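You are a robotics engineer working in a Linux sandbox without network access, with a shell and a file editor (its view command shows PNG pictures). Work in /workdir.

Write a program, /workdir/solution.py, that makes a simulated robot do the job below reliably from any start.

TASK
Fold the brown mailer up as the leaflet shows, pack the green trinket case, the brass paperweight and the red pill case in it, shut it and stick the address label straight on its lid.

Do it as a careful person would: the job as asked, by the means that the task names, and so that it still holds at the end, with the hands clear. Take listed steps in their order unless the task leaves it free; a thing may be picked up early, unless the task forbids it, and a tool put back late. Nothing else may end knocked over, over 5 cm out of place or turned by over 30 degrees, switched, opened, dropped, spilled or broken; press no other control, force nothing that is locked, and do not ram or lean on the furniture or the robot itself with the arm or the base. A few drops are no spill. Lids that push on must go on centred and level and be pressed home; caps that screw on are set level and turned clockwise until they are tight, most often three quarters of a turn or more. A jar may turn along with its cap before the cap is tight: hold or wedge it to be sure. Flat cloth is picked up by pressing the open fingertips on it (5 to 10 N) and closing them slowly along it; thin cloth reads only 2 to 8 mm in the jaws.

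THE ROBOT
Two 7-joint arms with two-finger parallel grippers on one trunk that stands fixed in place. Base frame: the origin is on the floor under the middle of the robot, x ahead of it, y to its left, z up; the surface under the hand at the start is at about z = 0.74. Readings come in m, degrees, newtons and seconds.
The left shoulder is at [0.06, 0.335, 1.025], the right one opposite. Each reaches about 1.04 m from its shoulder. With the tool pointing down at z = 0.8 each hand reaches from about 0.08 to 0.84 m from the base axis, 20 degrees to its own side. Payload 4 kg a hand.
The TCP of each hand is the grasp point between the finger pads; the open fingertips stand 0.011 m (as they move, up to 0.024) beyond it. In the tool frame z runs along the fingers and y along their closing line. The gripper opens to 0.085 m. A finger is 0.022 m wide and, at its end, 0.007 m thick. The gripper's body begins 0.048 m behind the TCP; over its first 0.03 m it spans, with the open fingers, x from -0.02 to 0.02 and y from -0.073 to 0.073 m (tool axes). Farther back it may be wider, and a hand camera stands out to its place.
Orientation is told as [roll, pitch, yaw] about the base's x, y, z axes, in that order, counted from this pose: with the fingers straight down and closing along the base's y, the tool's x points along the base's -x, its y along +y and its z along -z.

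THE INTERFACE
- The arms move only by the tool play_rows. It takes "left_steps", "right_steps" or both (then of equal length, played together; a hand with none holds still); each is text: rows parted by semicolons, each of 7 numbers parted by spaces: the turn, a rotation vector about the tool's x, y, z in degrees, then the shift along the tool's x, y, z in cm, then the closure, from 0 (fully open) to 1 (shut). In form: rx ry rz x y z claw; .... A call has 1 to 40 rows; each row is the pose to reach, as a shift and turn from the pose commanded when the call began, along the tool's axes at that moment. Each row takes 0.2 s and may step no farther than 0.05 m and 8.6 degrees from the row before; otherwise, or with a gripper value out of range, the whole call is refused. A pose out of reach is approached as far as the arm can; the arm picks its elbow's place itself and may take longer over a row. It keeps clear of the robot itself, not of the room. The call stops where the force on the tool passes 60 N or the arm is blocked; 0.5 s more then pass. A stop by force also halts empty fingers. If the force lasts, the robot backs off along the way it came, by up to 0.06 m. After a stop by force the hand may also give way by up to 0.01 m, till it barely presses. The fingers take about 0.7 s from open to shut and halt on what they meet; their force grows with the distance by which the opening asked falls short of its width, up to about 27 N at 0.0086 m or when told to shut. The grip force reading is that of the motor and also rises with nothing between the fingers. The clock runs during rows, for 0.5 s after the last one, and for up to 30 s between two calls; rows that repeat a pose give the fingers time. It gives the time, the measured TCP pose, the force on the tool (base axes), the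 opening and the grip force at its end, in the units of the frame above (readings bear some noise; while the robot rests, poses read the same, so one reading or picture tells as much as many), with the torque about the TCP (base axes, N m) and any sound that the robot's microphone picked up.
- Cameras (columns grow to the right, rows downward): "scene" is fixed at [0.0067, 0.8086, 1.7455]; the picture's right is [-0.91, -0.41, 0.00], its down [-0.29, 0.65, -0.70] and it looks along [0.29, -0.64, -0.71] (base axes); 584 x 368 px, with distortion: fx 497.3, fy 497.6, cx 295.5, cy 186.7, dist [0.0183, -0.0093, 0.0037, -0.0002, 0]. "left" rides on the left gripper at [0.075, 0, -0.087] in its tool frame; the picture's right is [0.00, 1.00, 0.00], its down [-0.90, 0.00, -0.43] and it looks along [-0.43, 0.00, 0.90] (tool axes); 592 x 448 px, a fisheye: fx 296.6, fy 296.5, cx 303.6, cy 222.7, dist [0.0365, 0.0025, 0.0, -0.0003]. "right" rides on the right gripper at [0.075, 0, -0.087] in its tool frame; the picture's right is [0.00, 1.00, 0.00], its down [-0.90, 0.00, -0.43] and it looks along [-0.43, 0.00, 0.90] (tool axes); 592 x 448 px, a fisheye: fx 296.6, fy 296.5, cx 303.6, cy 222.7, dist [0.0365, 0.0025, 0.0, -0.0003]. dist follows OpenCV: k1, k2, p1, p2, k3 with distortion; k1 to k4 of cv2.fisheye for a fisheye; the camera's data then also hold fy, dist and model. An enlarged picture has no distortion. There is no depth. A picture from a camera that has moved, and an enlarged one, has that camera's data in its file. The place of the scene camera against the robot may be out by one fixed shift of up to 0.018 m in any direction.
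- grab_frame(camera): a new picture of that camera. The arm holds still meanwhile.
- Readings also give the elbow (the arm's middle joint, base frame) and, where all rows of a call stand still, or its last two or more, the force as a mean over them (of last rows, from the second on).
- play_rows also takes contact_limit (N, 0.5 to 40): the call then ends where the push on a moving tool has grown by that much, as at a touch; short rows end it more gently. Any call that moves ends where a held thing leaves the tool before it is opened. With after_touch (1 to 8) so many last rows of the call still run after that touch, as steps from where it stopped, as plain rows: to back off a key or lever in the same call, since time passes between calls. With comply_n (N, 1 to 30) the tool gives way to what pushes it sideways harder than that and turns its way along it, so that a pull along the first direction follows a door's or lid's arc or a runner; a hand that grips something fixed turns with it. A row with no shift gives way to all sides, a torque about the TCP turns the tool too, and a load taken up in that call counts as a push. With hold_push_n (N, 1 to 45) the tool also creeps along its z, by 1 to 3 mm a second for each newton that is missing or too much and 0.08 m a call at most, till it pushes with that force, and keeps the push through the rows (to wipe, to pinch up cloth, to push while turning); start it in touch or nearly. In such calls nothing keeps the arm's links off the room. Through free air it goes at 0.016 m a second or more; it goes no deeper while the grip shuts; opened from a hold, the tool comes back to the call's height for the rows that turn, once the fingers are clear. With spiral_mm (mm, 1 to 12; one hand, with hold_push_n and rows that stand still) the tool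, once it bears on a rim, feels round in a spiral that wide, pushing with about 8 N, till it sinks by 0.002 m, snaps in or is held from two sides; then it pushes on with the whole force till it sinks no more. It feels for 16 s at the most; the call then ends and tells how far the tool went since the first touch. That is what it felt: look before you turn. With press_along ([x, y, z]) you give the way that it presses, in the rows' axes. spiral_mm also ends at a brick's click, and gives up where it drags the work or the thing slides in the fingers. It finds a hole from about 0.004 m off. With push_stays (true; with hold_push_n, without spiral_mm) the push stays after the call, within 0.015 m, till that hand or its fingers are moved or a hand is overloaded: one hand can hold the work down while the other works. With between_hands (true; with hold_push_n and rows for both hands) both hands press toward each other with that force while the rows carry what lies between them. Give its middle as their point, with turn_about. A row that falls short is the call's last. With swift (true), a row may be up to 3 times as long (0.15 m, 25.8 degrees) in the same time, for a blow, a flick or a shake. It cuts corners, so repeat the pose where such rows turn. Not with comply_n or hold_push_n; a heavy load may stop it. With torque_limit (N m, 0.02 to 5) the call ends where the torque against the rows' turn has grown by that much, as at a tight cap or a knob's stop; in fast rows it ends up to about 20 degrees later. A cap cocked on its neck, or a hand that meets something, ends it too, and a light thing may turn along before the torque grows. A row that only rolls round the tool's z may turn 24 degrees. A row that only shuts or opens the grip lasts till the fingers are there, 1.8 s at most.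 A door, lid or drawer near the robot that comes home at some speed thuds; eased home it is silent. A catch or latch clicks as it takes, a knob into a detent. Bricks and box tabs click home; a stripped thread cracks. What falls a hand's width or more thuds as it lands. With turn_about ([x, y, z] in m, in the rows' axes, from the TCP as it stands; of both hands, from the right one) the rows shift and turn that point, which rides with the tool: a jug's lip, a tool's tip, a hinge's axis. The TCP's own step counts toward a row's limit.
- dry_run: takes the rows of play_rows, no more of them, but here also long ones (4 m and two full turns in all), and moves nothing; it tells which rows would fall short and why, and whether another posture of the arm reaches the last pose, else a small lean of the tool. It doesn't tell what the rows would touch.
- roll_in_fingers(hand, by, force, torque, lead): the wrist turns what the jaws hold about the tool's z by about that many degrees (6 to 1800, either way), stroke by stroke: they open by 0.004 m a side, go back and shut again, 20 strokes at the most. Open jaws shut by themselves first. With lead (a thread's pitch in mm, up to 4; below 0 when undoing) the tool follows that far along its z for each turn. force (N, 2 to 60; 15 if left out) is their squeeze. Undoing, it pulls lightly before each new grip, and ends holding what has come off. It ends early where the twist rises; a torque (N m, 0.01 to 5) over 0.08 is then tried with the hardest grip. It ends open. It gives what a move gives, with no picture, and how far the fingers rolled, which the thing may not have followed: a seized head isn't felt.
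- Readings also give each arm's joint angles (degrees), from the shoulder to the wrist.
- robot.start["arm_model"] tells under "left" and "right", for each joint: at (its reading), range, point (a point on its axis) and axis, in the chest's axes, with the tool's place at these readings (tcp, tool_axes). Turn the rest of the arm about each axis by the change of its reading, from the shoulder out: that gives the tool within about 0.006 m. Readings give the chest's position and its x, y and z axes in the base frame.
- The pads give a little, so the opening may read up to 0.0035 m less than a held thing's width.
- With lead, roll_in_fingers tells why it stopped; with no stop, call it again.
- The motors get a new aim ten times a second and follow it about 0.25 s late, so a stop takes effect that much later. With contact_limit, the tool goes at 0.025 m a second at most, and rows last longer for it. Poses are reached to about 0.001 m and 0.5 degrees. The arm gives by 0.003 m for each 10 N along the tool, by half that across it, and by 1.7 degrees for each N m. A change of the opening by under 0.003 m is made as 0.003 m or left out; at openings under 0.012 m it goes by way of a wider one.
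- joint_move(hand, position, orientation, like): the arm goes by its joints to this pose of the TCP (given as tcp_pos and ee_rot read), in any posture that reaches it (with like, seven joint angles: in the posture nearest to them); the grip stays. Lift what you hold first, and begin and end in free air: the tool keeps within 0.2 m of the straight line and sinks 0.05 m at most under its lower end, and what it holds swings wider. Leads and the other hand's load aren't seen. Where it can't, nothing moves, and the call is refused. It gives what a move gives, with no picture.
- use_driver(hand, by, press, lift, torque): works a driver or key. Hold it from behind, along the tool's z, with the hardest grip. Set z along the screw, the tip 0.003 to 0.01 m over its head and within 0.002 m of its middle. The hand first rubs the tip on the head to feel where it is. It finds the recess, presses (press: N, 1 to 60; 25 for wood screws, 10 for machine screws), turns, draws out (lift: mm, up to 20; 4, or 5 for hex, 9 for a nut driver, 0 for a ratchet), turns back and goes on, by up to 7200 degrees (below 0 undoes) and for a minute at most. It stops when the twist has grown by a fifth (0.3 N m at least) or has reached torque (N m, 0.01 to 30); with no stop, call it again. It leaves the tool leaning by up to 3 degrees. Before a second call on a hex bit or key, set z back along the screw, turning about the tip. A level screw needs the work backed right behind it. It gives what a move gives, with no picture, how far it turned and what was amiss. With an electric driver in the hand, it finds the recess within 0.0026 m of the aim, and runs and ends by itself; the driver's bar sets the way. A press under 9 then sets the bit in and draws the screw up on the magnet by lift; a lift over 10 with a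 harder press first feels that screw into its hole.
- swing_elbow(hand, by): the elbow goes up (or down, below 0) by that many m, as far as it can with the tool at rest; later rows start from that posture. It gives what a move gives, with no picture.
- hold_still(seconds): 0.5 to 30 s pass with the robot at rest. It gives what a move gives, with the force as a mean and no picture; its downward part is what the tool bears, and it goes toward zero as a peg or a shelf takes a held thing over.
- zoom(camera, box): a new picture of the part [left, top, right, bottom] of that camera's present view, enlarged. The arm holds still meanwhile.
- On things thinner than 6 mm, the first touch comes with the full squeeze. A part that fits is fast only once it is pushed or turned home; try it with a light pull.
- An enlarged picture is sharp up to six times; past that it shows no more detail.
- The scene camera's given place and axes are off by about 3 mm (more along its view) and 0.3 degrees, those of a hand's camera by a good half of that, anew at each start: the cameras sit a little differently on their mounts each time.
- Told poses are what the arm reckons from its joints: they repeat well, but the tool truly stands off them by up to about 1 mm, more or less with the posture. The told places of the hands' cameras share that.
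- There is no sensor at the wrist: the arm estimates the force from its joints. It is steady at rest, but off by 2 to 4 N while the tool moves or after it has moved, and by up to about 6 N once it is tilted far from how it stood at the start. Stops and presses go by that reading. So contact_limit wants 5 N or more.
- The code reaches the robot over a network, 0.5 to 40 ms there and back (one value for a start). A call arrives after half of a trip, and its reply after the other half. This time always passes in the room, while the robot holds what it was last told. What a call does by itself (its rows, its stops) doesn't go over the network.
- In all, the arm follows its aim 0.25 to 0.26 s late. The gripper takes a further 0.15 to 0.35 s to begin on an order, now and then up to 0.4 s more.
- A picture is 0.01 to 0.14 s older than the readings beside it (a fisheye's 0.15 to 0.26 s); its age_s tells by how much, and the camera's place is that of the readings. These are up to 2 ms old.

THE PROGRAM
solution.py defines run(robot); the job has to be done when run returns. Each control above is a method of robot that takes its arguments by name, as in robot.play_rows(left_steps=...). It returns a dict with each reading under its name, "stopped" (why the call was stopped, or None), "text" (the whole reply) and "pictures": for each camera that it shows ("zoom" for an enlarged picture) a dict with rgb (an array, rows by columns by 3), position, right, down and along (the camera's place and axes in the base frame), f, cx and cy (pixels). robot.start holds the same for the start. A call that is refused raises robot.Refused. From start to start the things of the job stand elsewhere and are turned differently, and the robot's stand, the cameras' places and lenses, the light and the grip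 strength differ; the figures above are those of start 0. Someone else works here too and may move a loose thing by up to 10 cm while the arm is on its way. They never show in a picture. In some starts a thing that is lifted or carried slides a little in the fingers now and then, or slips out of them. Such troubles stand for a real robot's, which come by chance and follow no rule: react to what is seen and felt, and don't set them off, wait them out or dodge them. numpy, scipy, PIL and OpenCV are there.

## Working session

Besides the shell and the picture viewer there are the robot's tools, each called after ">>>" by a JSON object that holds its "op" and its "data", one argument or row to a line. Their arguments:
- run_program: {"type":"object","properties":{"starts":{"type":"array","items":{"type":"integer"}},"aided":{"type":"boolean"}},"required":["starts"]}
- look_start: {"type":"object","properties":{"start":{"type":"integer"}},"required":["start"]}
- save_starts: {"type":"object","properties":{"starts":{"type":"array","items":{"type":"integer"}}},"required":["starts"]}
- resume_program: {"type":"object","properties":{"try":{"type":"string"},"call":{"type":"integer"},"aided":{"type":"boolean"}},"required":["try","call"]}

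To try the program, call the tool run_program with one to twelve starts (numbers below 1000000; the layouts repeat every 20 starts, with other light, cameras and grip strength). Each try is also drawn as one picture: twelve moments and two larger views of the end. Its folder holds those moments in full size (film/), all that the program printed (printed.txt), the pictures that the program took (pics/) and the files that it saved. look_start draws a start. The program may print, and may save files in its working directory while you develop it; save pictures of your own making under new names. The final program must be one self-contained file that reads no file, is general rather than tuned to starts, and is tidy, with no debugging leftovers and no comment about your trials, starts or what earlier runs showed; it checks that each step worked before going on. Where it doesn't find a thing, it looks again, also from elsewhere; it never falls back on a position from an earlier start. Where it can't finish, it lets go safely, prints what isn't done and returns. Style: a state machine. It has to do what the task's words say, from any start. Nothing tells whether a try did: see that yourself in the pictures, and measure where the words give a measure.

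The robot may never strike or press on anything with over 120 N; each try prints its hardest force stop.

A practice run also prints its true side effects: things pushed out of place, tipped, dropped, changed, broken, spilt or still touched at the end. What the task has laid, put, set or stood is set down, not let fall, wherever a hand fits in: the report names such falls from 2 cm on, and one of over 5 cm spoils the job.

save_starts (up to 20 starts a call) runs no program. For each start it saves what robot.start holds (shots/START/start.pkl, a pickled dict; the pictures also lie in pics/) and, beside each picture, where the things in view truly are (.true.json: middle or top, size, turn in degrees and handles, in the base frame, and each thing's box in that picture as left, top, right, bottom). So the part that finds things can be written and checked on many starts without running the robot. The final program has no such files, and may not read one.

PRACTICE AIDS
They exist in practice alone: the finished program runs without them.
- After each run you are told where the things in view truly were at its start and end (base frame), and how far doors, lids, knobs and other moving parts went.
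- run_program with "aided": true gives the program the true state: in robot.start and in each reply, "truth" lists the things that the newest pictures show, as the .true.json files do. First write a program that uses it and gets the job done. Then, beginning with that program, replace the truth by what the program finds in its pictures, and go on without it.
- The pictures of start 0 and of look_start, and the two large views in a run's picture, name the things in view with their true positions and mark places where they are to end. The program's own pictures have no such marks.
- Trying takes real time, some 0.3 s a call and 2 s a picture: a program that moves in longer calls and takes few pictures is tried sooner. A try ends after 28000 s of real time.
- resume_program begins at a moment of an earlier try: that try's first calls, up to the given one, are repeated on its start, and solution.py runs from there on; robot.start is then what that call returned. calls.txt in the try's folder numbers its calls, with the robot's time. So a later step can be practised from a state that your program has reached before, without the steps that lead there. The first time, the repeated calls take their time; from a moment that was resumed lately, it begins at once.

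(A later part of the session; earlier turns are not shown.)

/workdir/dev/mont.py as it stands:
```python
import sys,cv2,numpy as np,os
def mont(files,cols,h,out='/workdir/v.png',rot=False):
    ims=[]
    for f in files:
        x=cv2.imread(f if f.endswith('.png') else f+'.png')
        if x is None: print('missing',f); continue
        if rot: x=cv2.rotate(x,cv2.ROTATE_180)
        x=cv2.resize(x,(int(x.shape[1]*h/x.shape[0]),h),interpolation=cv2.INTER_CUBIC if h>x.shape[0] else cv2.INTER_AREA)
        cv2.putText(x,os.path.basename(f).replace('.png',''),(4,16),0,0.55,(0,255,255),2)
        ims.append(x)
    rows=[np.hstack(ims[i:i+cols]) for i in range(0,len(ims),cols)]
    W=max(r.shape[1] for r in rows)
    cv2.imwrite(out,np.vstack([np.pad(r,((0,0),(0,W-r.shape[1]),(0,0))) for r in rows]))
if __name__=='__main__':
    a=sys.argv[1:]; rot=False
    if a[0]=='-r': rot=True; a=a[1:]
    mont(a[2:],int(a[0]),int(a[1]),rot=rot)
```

>>> {"op": "resume_program", "data": {
  "try": "027_start17",
  "call": 261,
  "aided": true
}}

```text
start 17: the program ran to its end; ended at 365 s after 35 calls; force stops 0; side effects: none; picture: runs/028_start17/film.png
truly, at the start (base frame, m): brown mailer middle [0.465, -0.03, 0.741], turned -80.0 degrees; green trinket case middle [0.428, -0.292, 0.748], turned 169.0 degrees; brown mailer inside top [0.469, -0.029, 0.743], turned -80.0 degrees; brass paperweight middle [0.452, -0.435, 0.748], turned 36.0 degrees; red pill case middle [0.613, -0.27, 0.749], turned -16.0 degrees; address label middle [0.355, 0.284, 0.815], turned -108.0 degrees; brown mailer left outer wall middle [0.442, 0.1, 0.741], turned to -0.0 degrees (shut 90.0, open 0.0); brown mailer left wall top middle [0.436, 0.132, 0.741],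 turned to 0.0 degrees (shut 90.0, open 0.0); brown mailer right inner wall middle [0.5, -0.224, 0.741], turned to 0.0 degrees (shut 90.0, open 0.0); brown mailer left back ear middle [0.526, 0.108, 0.741], turned to 0.0 degrees (shut 90.0, open 0.0); brown mailer left inner wall middle [0.43, 0.163, 0.741], turned to 0.0 degrees (shut 90.0, open 0.0); brown mailer left front ear middle [0.36, 0.078, 0.741], turned to -0.0 degrees (shut 90.0, open 0.0); label dispenser middle [0.426, 0.261, 0.782], turned -108.0 degrees; brown mailer right wall top middle [0.494, -0.192, 0.741], turned to 0.0 degrees (shut 90.0, open 0.0); brown mailer back wall middle [0.55, -0.015, 0.741], turned to -0.0 degrees (shut 90.0, open 0.0); brown mailer front wall middle [0.381, -0.045, 0.741], turned to 0.0 degrees (shut 90.0, open 0.0)
truly, at the end (base frame, m): brown mailer middle [0.483, -0.118, 0.741], turned -73.0 degrees; red pill case middle [0.467, -0.162, 0.752], turned -14.0 degrees; address label middle [0.355, 0.284, 0.815], turned -108.0 degrees; brown mailer tuck flap middle [0.432, -0.134, 0.787], turned to 96.9 degrees (shut 90.0, open 0.0); brown mailer lid middle [0.484, -0.118, 0.806], turned to 81.7 degrees (shut 90.0, open 0.0); brown mailer front wall middle [0.429, -0.135, 0.77], turned to 89.4 degrees (shut 90.0, open 0.0); brown mailer left lid wing middle [0.455, -0.035, 0.786], turned to 100.8 degrees (shut 90.0, open 0.0); brown mailer left wall top middle [0.454, -0.022, 0.8], turned to 89.1 degrees (shut 90.0, open 0.0); brown mailer left outer wall middle [0.453, -0.019, 0.771], turned to 89.5 degrees (shut 90.0, open 0.0); brown mailer right wall top middle [0.513, -0.214, 0.8], turned to 87.0 degrees (shut 90.0, open 0.0); brown mailer right lid wing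 middle [0.506, -0.203, 0.786], turned to 100.6 degrees (shut 90.0, open 0.0); brown mailer back wall middle [0.537, -0.102, 0.771], turned to 91.3 degrees (shut 90.0, open 0.0); brown mailer right front ear middle [0.482, -0.223, 0.769], turned to 89.5 degrees (shut 90.0, open 0.0); brown mailer right inner wall middle [0.511, -0.211, 0.771], turned to 92.3 degrees (shut 90.0, open 0.0); brown mailer right outer wall middle [0.513, -0.217, 0.771], turned to 89.5 degrees (shut 90.0, open 0.0); label dispenser middle [0.426, 0.261, 0.782], turned -108.0 degrees
truly, parts that move: brown mailer left outer wall turns from 90 (shut) to 0 (open) degrees: -0 at the start, -0 to 89.9 on the way, 89.5 at the end; brown mailer left wall top turns from 90 (shut) to 0 (open) degrees: 0 at the start, 0 to 91.5 on the way, 89.1 at the end; brown mailer right inner wall turns from 90 (shut) to 0 (open) degrees: 0 at the start, 0 to 92.3 on the way, 92.3 at the end; brown mailer left back ear turns from 90 (shut) to 0 (open) degrees: 0 at the start, 0 to 0 on the way, 0 at the end; brown mailer left inner wall turns from 90 (shut) to 0 (open) degrees: 0 at the start, 0 to 90.2 on the way, 90.2 at the end; brown mailer left front ear turns from 90 (shut) to 0 (open) degrees: -0 at the start, -0 to -0 on the way, -0 at the end; brown mailer right wall top turns from 90 (shut) to 0 (open) degrees: 0 at the start, 0 to 88.9 on the way, 87 at the end; brown mailer back wall turns from 90 (shut) to 0 (open) degrees: -0 at the start, -0 to 91.3 on the way, 91.3 at the end
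```

```bash
cd /workdir && dev/L 028 'rfe|rbe|rO|rT|rI|lO|lT|lI|lfe|lbe'; d=runs/028_start17; python3 dev/mont.py 4 300 $d/64_c0_l $d/68_c65110_l $d/69_c72106_l $d/70_in_l $d/69_c72106_r $d/72_pressed_l $d/73_shut_l $d/73_shut_s
```

```text
== 028_start17
#265 64 c0 t=345 L[-21,-39,124] e[-1,1,1] F[-1,1,3] w55.1 R[97,-20,63] e[0,0,5] F[-1,1,13] FW=90 LID=45 TF=64 lW=101 rW=101 |488,-118,741 y-75
#268 65 c 51 80 t=346 L[-20,-31,106] e[0,0,2] F[2,-2,4] w55.6 FW=90 LID=49 TF=81 lW=101 rW=101 |488,-118,741 y-75
#271 66 c 54 95 t=347 L[-21,-27,96] e[-1,0,1] F[1,-3,4] w52.8 FW=90 LID=52 TF=97 lW=101 rW=101 |488,-118,741 y-75
#274 67 c 59 109 t=349 L[-21,-22,86] e[-1,0,1] F[-1,-4,5] w50.7 FW=90 LID=56 TF=109 lW=101 rW=101 |488,-118,741 y-75
#277 68 c 65 110 t=350 L[-21,-24,79] e[-1,0,2] F[1,-3,6] w49.7 FW=90 LID=61 TF=110 lW=101 rW=101 |488,-118,741 y-75
#280 69 c 72 106 t=352 L[-21,-28,75] e[-1,2,1] F[0,0,4] w42.4 FW=90 LID=68 TF=109 lW=101 rW=101 |488,-118,741 y-75
#283 70 in t=353 L[-21,-46,62] e[-1,0,1] F[0,-1,5] w55.9 FW=89 LID=76 TF=101 lW=101 rW=101 |488,-118,741 y-75
#287 71 down t=356 L[-20,-47,49] e[0,5,8] F[-2,4,14] w58.8 R[185,-25,139] e[0,0,-1] F[0,1,-2] FW=89 BW=91 LID=82 TF=97 lW=101 rW=101 |487,-118,741 y-75
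#290 72 pressed t=358 L[-20,-47,47] e[0,5,13] F[-4,3,24] w60.8 FW=89 BW=91 LID=82 TF=97 lW=101 rW=101 |487,-118,741 y-75
#294 73 shut t=359 L[-20,-51,103] e[0,1,0] F[-2,-2,2] w56.4 FW=89 BW=91 LID=82 TF=97 lW=101 rW=101 |483,-118,741 y-73
#296 74 later t=365 FW=89 BW=91 LID=82 TF=97 lW=101 rW=101 |483,-118,741 y-73
```

View /workdir/v.png

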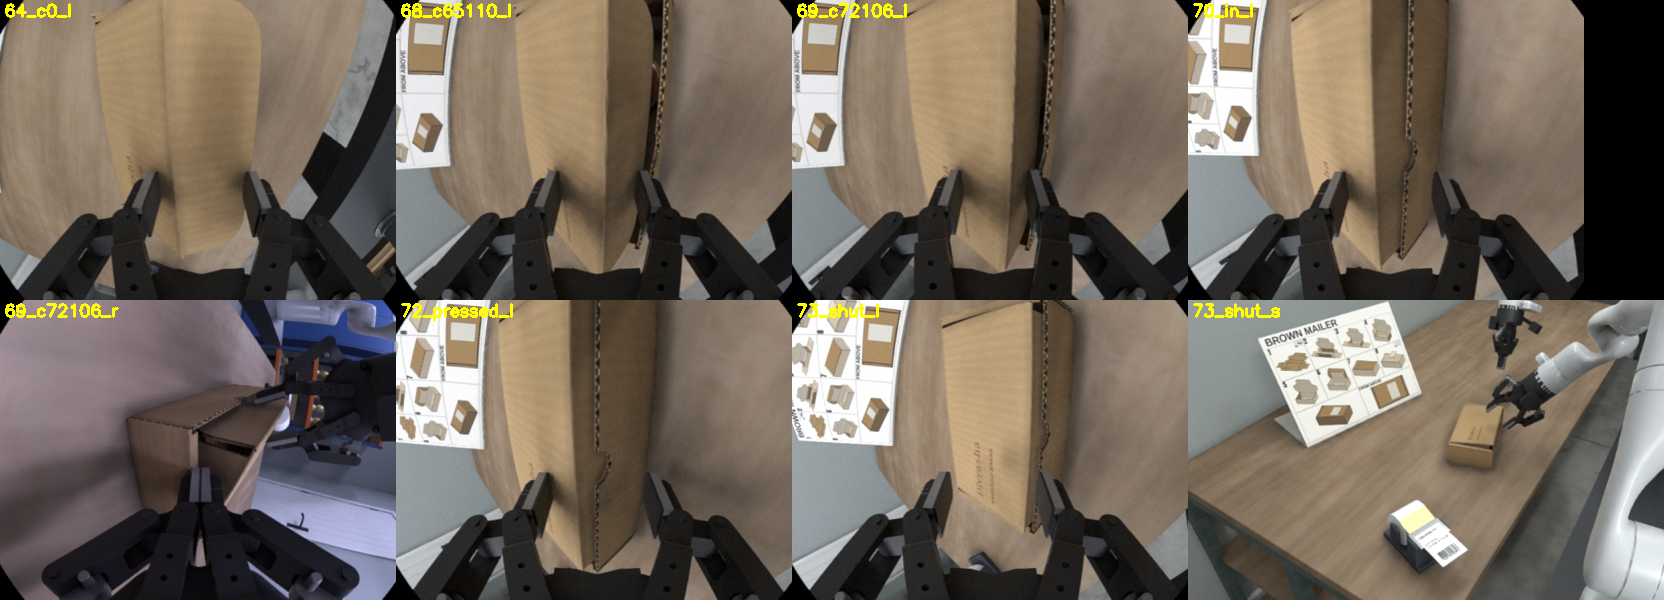

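```bash
cd /workdir && ls -la . dev runs | head -100
```

```text
.:
total 8228
drwxr-xr-x  7 agent agent    4096 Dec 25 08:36 .
drwxr-xr-x 22 root  root     4096 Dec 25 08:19 ..
drwxr-xr-x  2 agent agent    4096 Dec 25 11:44 dev
-rw-r--r--  1 agent agent 4337181 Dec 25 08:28 m_scene.png
drwxr-xr-x  2 agent agent    4096 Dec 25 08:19 pics
drwxr-xr-x 41 agent agent    4096 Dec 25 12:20 runs
drwxr-xr-x 22 agent agent    4096 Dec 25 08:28 shots
-rw-r--r--  1 agent agent   32093 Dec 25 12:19 solution.py
drwxr-xr-x  3 agent agent    4096 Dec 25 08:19 start0
-rw-r--r--  1 agent agent 1408550 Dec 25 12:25 v.png
-rw-r--r--  1 agent agent 2609073 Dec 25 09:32 v1.png

dev:
total 88
drwxr-xr-x 2 agent agent  4096 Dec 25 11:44 .
drwxr-xr-x 7 agent agent  4096 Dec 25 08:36 ..
-rwxr-xr-x 1 agent agent   207 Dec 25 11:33 L
-rw-r--r-- 1 agent agent   613 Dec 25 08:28 base.py
-rw-r--r-- 1 agent agent   565 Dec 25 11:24 build.py
-rw-r--r-- 1 agent agent  1014 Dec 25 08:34 cam.py
-rw-r--r-- 1 agent agent  3287 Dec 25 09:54 dbg.py
-rw-r--r-- 1 agent agent  3035 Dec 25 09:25 e1.py
-rw-r--r-- 1 agent agent  8448 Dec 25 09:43 fake.py
-rw-r--r-- 1 agent agent 18481 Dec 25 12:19 fold.py
-rw-r--r-- 1 agent agent   270 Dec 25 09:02 lay.py
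-rw-r--r-- 1 agent agent   838 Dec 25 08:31 mont.py
-rw-r--r-- 1 agent agent  6969 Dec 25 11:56 motion.py
-rw-r--r-- 1 agent agent  1574 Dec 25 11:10 plot_lay.py
-rw-r--r-- 1 agent agent  2625 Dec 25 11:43 stub.py

runs:
total 164
drwxr-xr-x 41 agent agent 4096 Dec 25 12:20 .
drwxr-xr-x  7 agent agent 4096 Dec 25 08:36 ..
drwxr-xr-x  4 agent agent 4096 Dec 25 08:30 002_start3
drwxr-xr-x  4 agent agent 4096 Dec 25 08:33 003_start3
drwxr-xr-x  4 agent agent 4096 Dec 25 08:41 004_start15
drwxr-xr-x  4 agent agent 4096 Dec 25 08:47 005_start15
drwxr-xr-x  4 agent agent 4096 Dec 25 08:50 006_start1
drwxr-xr-x  4 agent agent 4096 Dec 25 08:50 006_start15
drwxr-xr-x  4 agent agent 4096 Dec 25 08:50 006_start6
drwxr-xr-x  4 agent agent 4096 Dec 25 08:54 007_start1
drwxr-xr-x  4 agent agent 4096 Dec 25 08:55 007_start15
drwxr-xr-x  4 agent agent 4096 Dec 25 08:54 007_start6
drwxr-xr-x  4 agent agent 4096 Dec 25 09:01 008_start1
drwxr-xr-x  4 agent agent 4096 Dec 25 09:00 008_start15
drwxr-xr-x  4 agent agent 4096 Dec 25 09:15 009_start1
drwxr-xr-x  4 agent agent 4096 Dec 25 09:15 009_start15
drwxr-xr-x  4 agent agent 4096 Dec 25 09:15 009_start6
drwxr-xr-x  4 agent agent 4096 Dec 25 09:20 010_start1
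drwxr-xr-x  4 agent agent 4096 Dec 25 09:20 010_start15
drwxr-xr-x  4 agent agent 4096 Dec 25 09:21 010_start3
drwxr-xr-x  4 agent agent 4096 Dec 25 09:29 011_start15
drwxr-xr-x  4 agent agent 4096 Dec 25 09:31 011_start3
drwxr-xr-x  4 agent agent 4096 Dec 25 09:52 012_start17
drwxr-xr-x  4 agent agent 4096 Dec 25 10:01 013_start17
drwxr-xr-x  4 agent agent 4096 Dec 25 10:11 014_start17
drwxr-xr-x  4 agent agent 4096 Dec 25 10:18 015_start17
drwxr-xr-x  4 agent agent 4096 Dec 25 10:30 016_start17
drwxr-xr-x  4 agent agent 4096 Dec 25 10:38 017_start17
drwxr-xr-x  4 agent agent 4096 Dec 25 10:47 018_start17
drwxr-xr-x  4 agent agent 4096 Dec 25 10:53 019_start17
drwxr-xr-x  4 agent agent 4096 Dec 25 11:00 020_start17
drwxr-xr-x  4 agent agent 4096 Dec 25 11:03 021_start17
drwxr-xr-x  4 agent agent 4096 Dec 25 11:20 022_start17
drwxr-xr-x  4 agent agent 4096 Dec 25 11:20 022_start37
drwxr-xr-x  4 agent agent 4096 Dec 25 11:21 022_start57
drwxr-xr-x  4 agent agent 4096 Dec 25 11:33 023_start17
drwxr-xr-x  4 agent agent 4096 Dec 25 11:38 024_start17
drwxr-xr-x  4 agent agent 4096 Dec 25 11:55 025_start17
drwxr-xr-x  4 agent agent 4096 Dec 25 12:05 026_start17
drwxr-xr-x  4 agent agent 4096 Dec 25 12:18 027_start17
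drwxr-xr-x  4 agent agent 4096 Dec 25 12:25 028_start17
```

```bash
cd /workdir && cat dev/motion.py
```

```text
import math
import re
import cv2
import numpy as np
from scipy.spatial.transform import Rotation

HANDS = ("left", "right")
FULL_OPEN = 85.0
TOOL_DOWN = np.diag([-1.0, 1.0, -1.0])
X, Y, Z = np.eye(3)


def vec(*values):
    return np.array(values, float)


def unit(v):
    v = np.asarray(v, float)
    return v / np.linalg.norm(v)


def turn(axis, degrees):
    return Rotation.from_rotvec(unit(axis) * math.radians(degrees)).as_matrix()


def rotvec(matrix):
    return Rotation.from_matrix(matrix).as_rotvec(degrees=True)


def sin(degrees):
    return math.sin(math.radians(degrees))


def cos(degrees):
    return math.cos(math.radians(degrees))


def wrap(degrees, period=360.0):
    return (degrees + period / 2) % period - period / 2


def aim(fingers, camera_side):
    z = unit(fingers)
    x = unit(np.asarray(camera_side, float) - np.dot(camera_side, z) * z)
    return np.column_stack([x, np.cross(z, x), z])


def finger_reach(opening):
    return math.sqrt(57.5 ** 2 - (opening / 2 - 5.5) ** 2) - 33.2


class Pose:
    """A hand: the point between its fingertips (mm), its axes and its opening (mm)."""

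    def __init__(self, tip, axes, opening=0.0):
        self.tip, self.axes, self.opening = np.array(tip, float), np.array(axes, float), float(opening)

    @property
    def tcp(self):
        return self.tip - self.axes[:, 2] * finger_reach(max(self.opening, 0.0))

    def moved(self, shift):
        return Pose(self.tip + shift, self.axes, self.opening)

    def opened(self, opening):
        return Pose(self.tip, self.axes, opening)

    def back(self, distance):
        return self.moved(-distance * self.axes[:, 2])

    def turned(self, point, axis, degrees):
        r = turn(axis, degrees)
        return Pose(point + r @ (self.tip - point), r @ self.axes, self.opening)

    def toward(self, other, share):
        r = Rotation.from_rotvec(rotvec(other.axes @ self.axes.T) * share, degrees=True).as_matrix()
        return Pose(self.tip + share * (other.tip - self.tip), r @ self.axes,
                    self.opening + share * (other.opening - self.opening))


class Frame:
    def __init__(self, origin, yaw):
        self.origin, self.yaw, self.axes = np.array(origin, float), float(yaw), turn(Z, yaw)

    def point(self, *p):
        return self.origin + self.axes @ np.ravel(p)

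    def local(self, point):
        return (np.asarray(point) - self.origin) @ self.axes

    def pose(self, pose):
        return Pose(self.point(pose.tip), self.axes @ pose.axes, pose.opening)

    def local_pose(self, pose):
        return Pose(self.local(pose.tip), self.axes.T @ pose.axes, pose.opening)


class Arms:
    def __init__(self, robot):
        self.robot = robot
        self.reading = robot.start
        self.clicks = 0
        self.command = {hand: self.measured(hand) for hand in HANDS}

    def measured(self, hand, opening=None):
        r = self.reading
        axes = Rotation.from_euler("xyz", r[hand + "_ee_rot"], degrees=True).as_matrix() @ TOOL_DOWN
        if opening is None:
            opening = min(self.width(hand), FULL_OPEN)
        return Pose(np.array(r[hand + "_tcp_pos"]) * 1000 + axes[:, 2] * finger_reach(opening), axes, opening)

    def width(self, hand):
        return self.reading[hand + "_gripper_width"] * 1000

    def force(self, hand):
        return np.array(self.reading[hand + "_force"], float)

    def resync(self, hand):
        self.command[hand] = self.measured(hand, self.command[hand].opening)

    def jump(self, hand, pose, like=None):
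        pose = pose.opened(self.command[hand].opening)
        angles = Rotation.from_matrix(pose.axes @ TOOL_DOWN).as_euler("xyz", degrees=True)
        extra = {} if like is None else {"like": [float(a) for a in like]}
        self.reading = self.robot.joint_move(hand=hand, position=(pose.tcp / 1000).tolist(),
                                             orientation=angles.tolist(), **extra)
        self.command[hand] = pose

    @staticmethod
    def text(start, rows):
        out = []
        for row in rows:
            shift = (row.tcp - start.tcp) @ start.axes / 10
            claw = min(1.0, max(0.0, 1 - row.opening / FULL_OPEN))
            out.append(" ".join("%.4f" % v for v in (*rotvec(start.axes.T @ row.axes), *shift, claw)))
        return "; ".join(out)

    def rows(self, paths, speed, spin):
        count = max(len(p) for p in paths.values())
        paths = {h: [self.command[h]] + list(p) + [p[-1]] * (count - len(p)) for h, p in paths.items()}
        rows = {h: [] for h in paths}
        for i in range(count):
            steps = 1
            for p in paths.values():
                a, b = p[i], p[i + 1]
                steps = max(steps, np.linalg.norm(b.tip - a.tip) / (0.2 * speed),
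                            np.linalg.norm(b.tcp - a.tcp) / 42,
                            np.linalg.norm(rotvec(b.axes @ a.axes.T)) / (0.2 * spin),
                            abs(b.opening - a.opening) / 25)
            steps = math.ceil(steps - 1e-6)
            for h, p in paths.items():
                rows[h] += [p[i].toward(p[i + 1], (k + 1) / steps) for k in range(steps)]
        return rows

    def go(self, paths, speed=150.0, spin=42.0, carrying=False, **options):
        """Plays the paths together; returns why they ended early, or None."""
        rows = self.rows({h: p if isinstance(p, list) else [p] for h, p in paths.items()}, speed, spin)
        done, total = 0, len(next(iter(rows.values())))
        while done < total:
            batch = {h: r[done:done + 40] for h, r in rows.items()}
            steps = {h + "_steps": self.text(self.command[h], r) for h, r in batch.items()}
            self.reading = self.robot.play_rows(**steps, **options)
            text = self.reading["text"]
            self.clicks += sum(line.count("click") for line in text.split("\n") if line.startswith("heard"))
            halted = self.reading["stopped"] or ("out of reach" if "out of reach" in text else None)
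            self.command.update({h: r[-1] for h, r in batch.items()})
            done += 40
            if halted:
                row = re.search(r"stopped in row (\d+)", text)
                row = int(row.group(1)) if row else 40
                left_over = {h: rows[h][done - 41 + row:] if h in rows else [self.command[h]] for h in HANDS}
                for h in HANDS:
                    self.command[h] = self.measured(h, left_over[h][0].opening if left_over[h] else self.command[h].opening)
                if carrying or "left the tool" not in text:
                    return halted
                rows = self.rows(left_over, 200.0, 42.0)
                done, total = 0, len(rows["left"])
        return None

    def wait(self, seconds):
        self.reading = self.robot.hold_still(seconds=seconds)

    def lag(self, hand):
        """How far the hand stands off its commanded place, which tells what pushes it."""
        return self.measured(hand).tcp - self.command[hand].tcp
```

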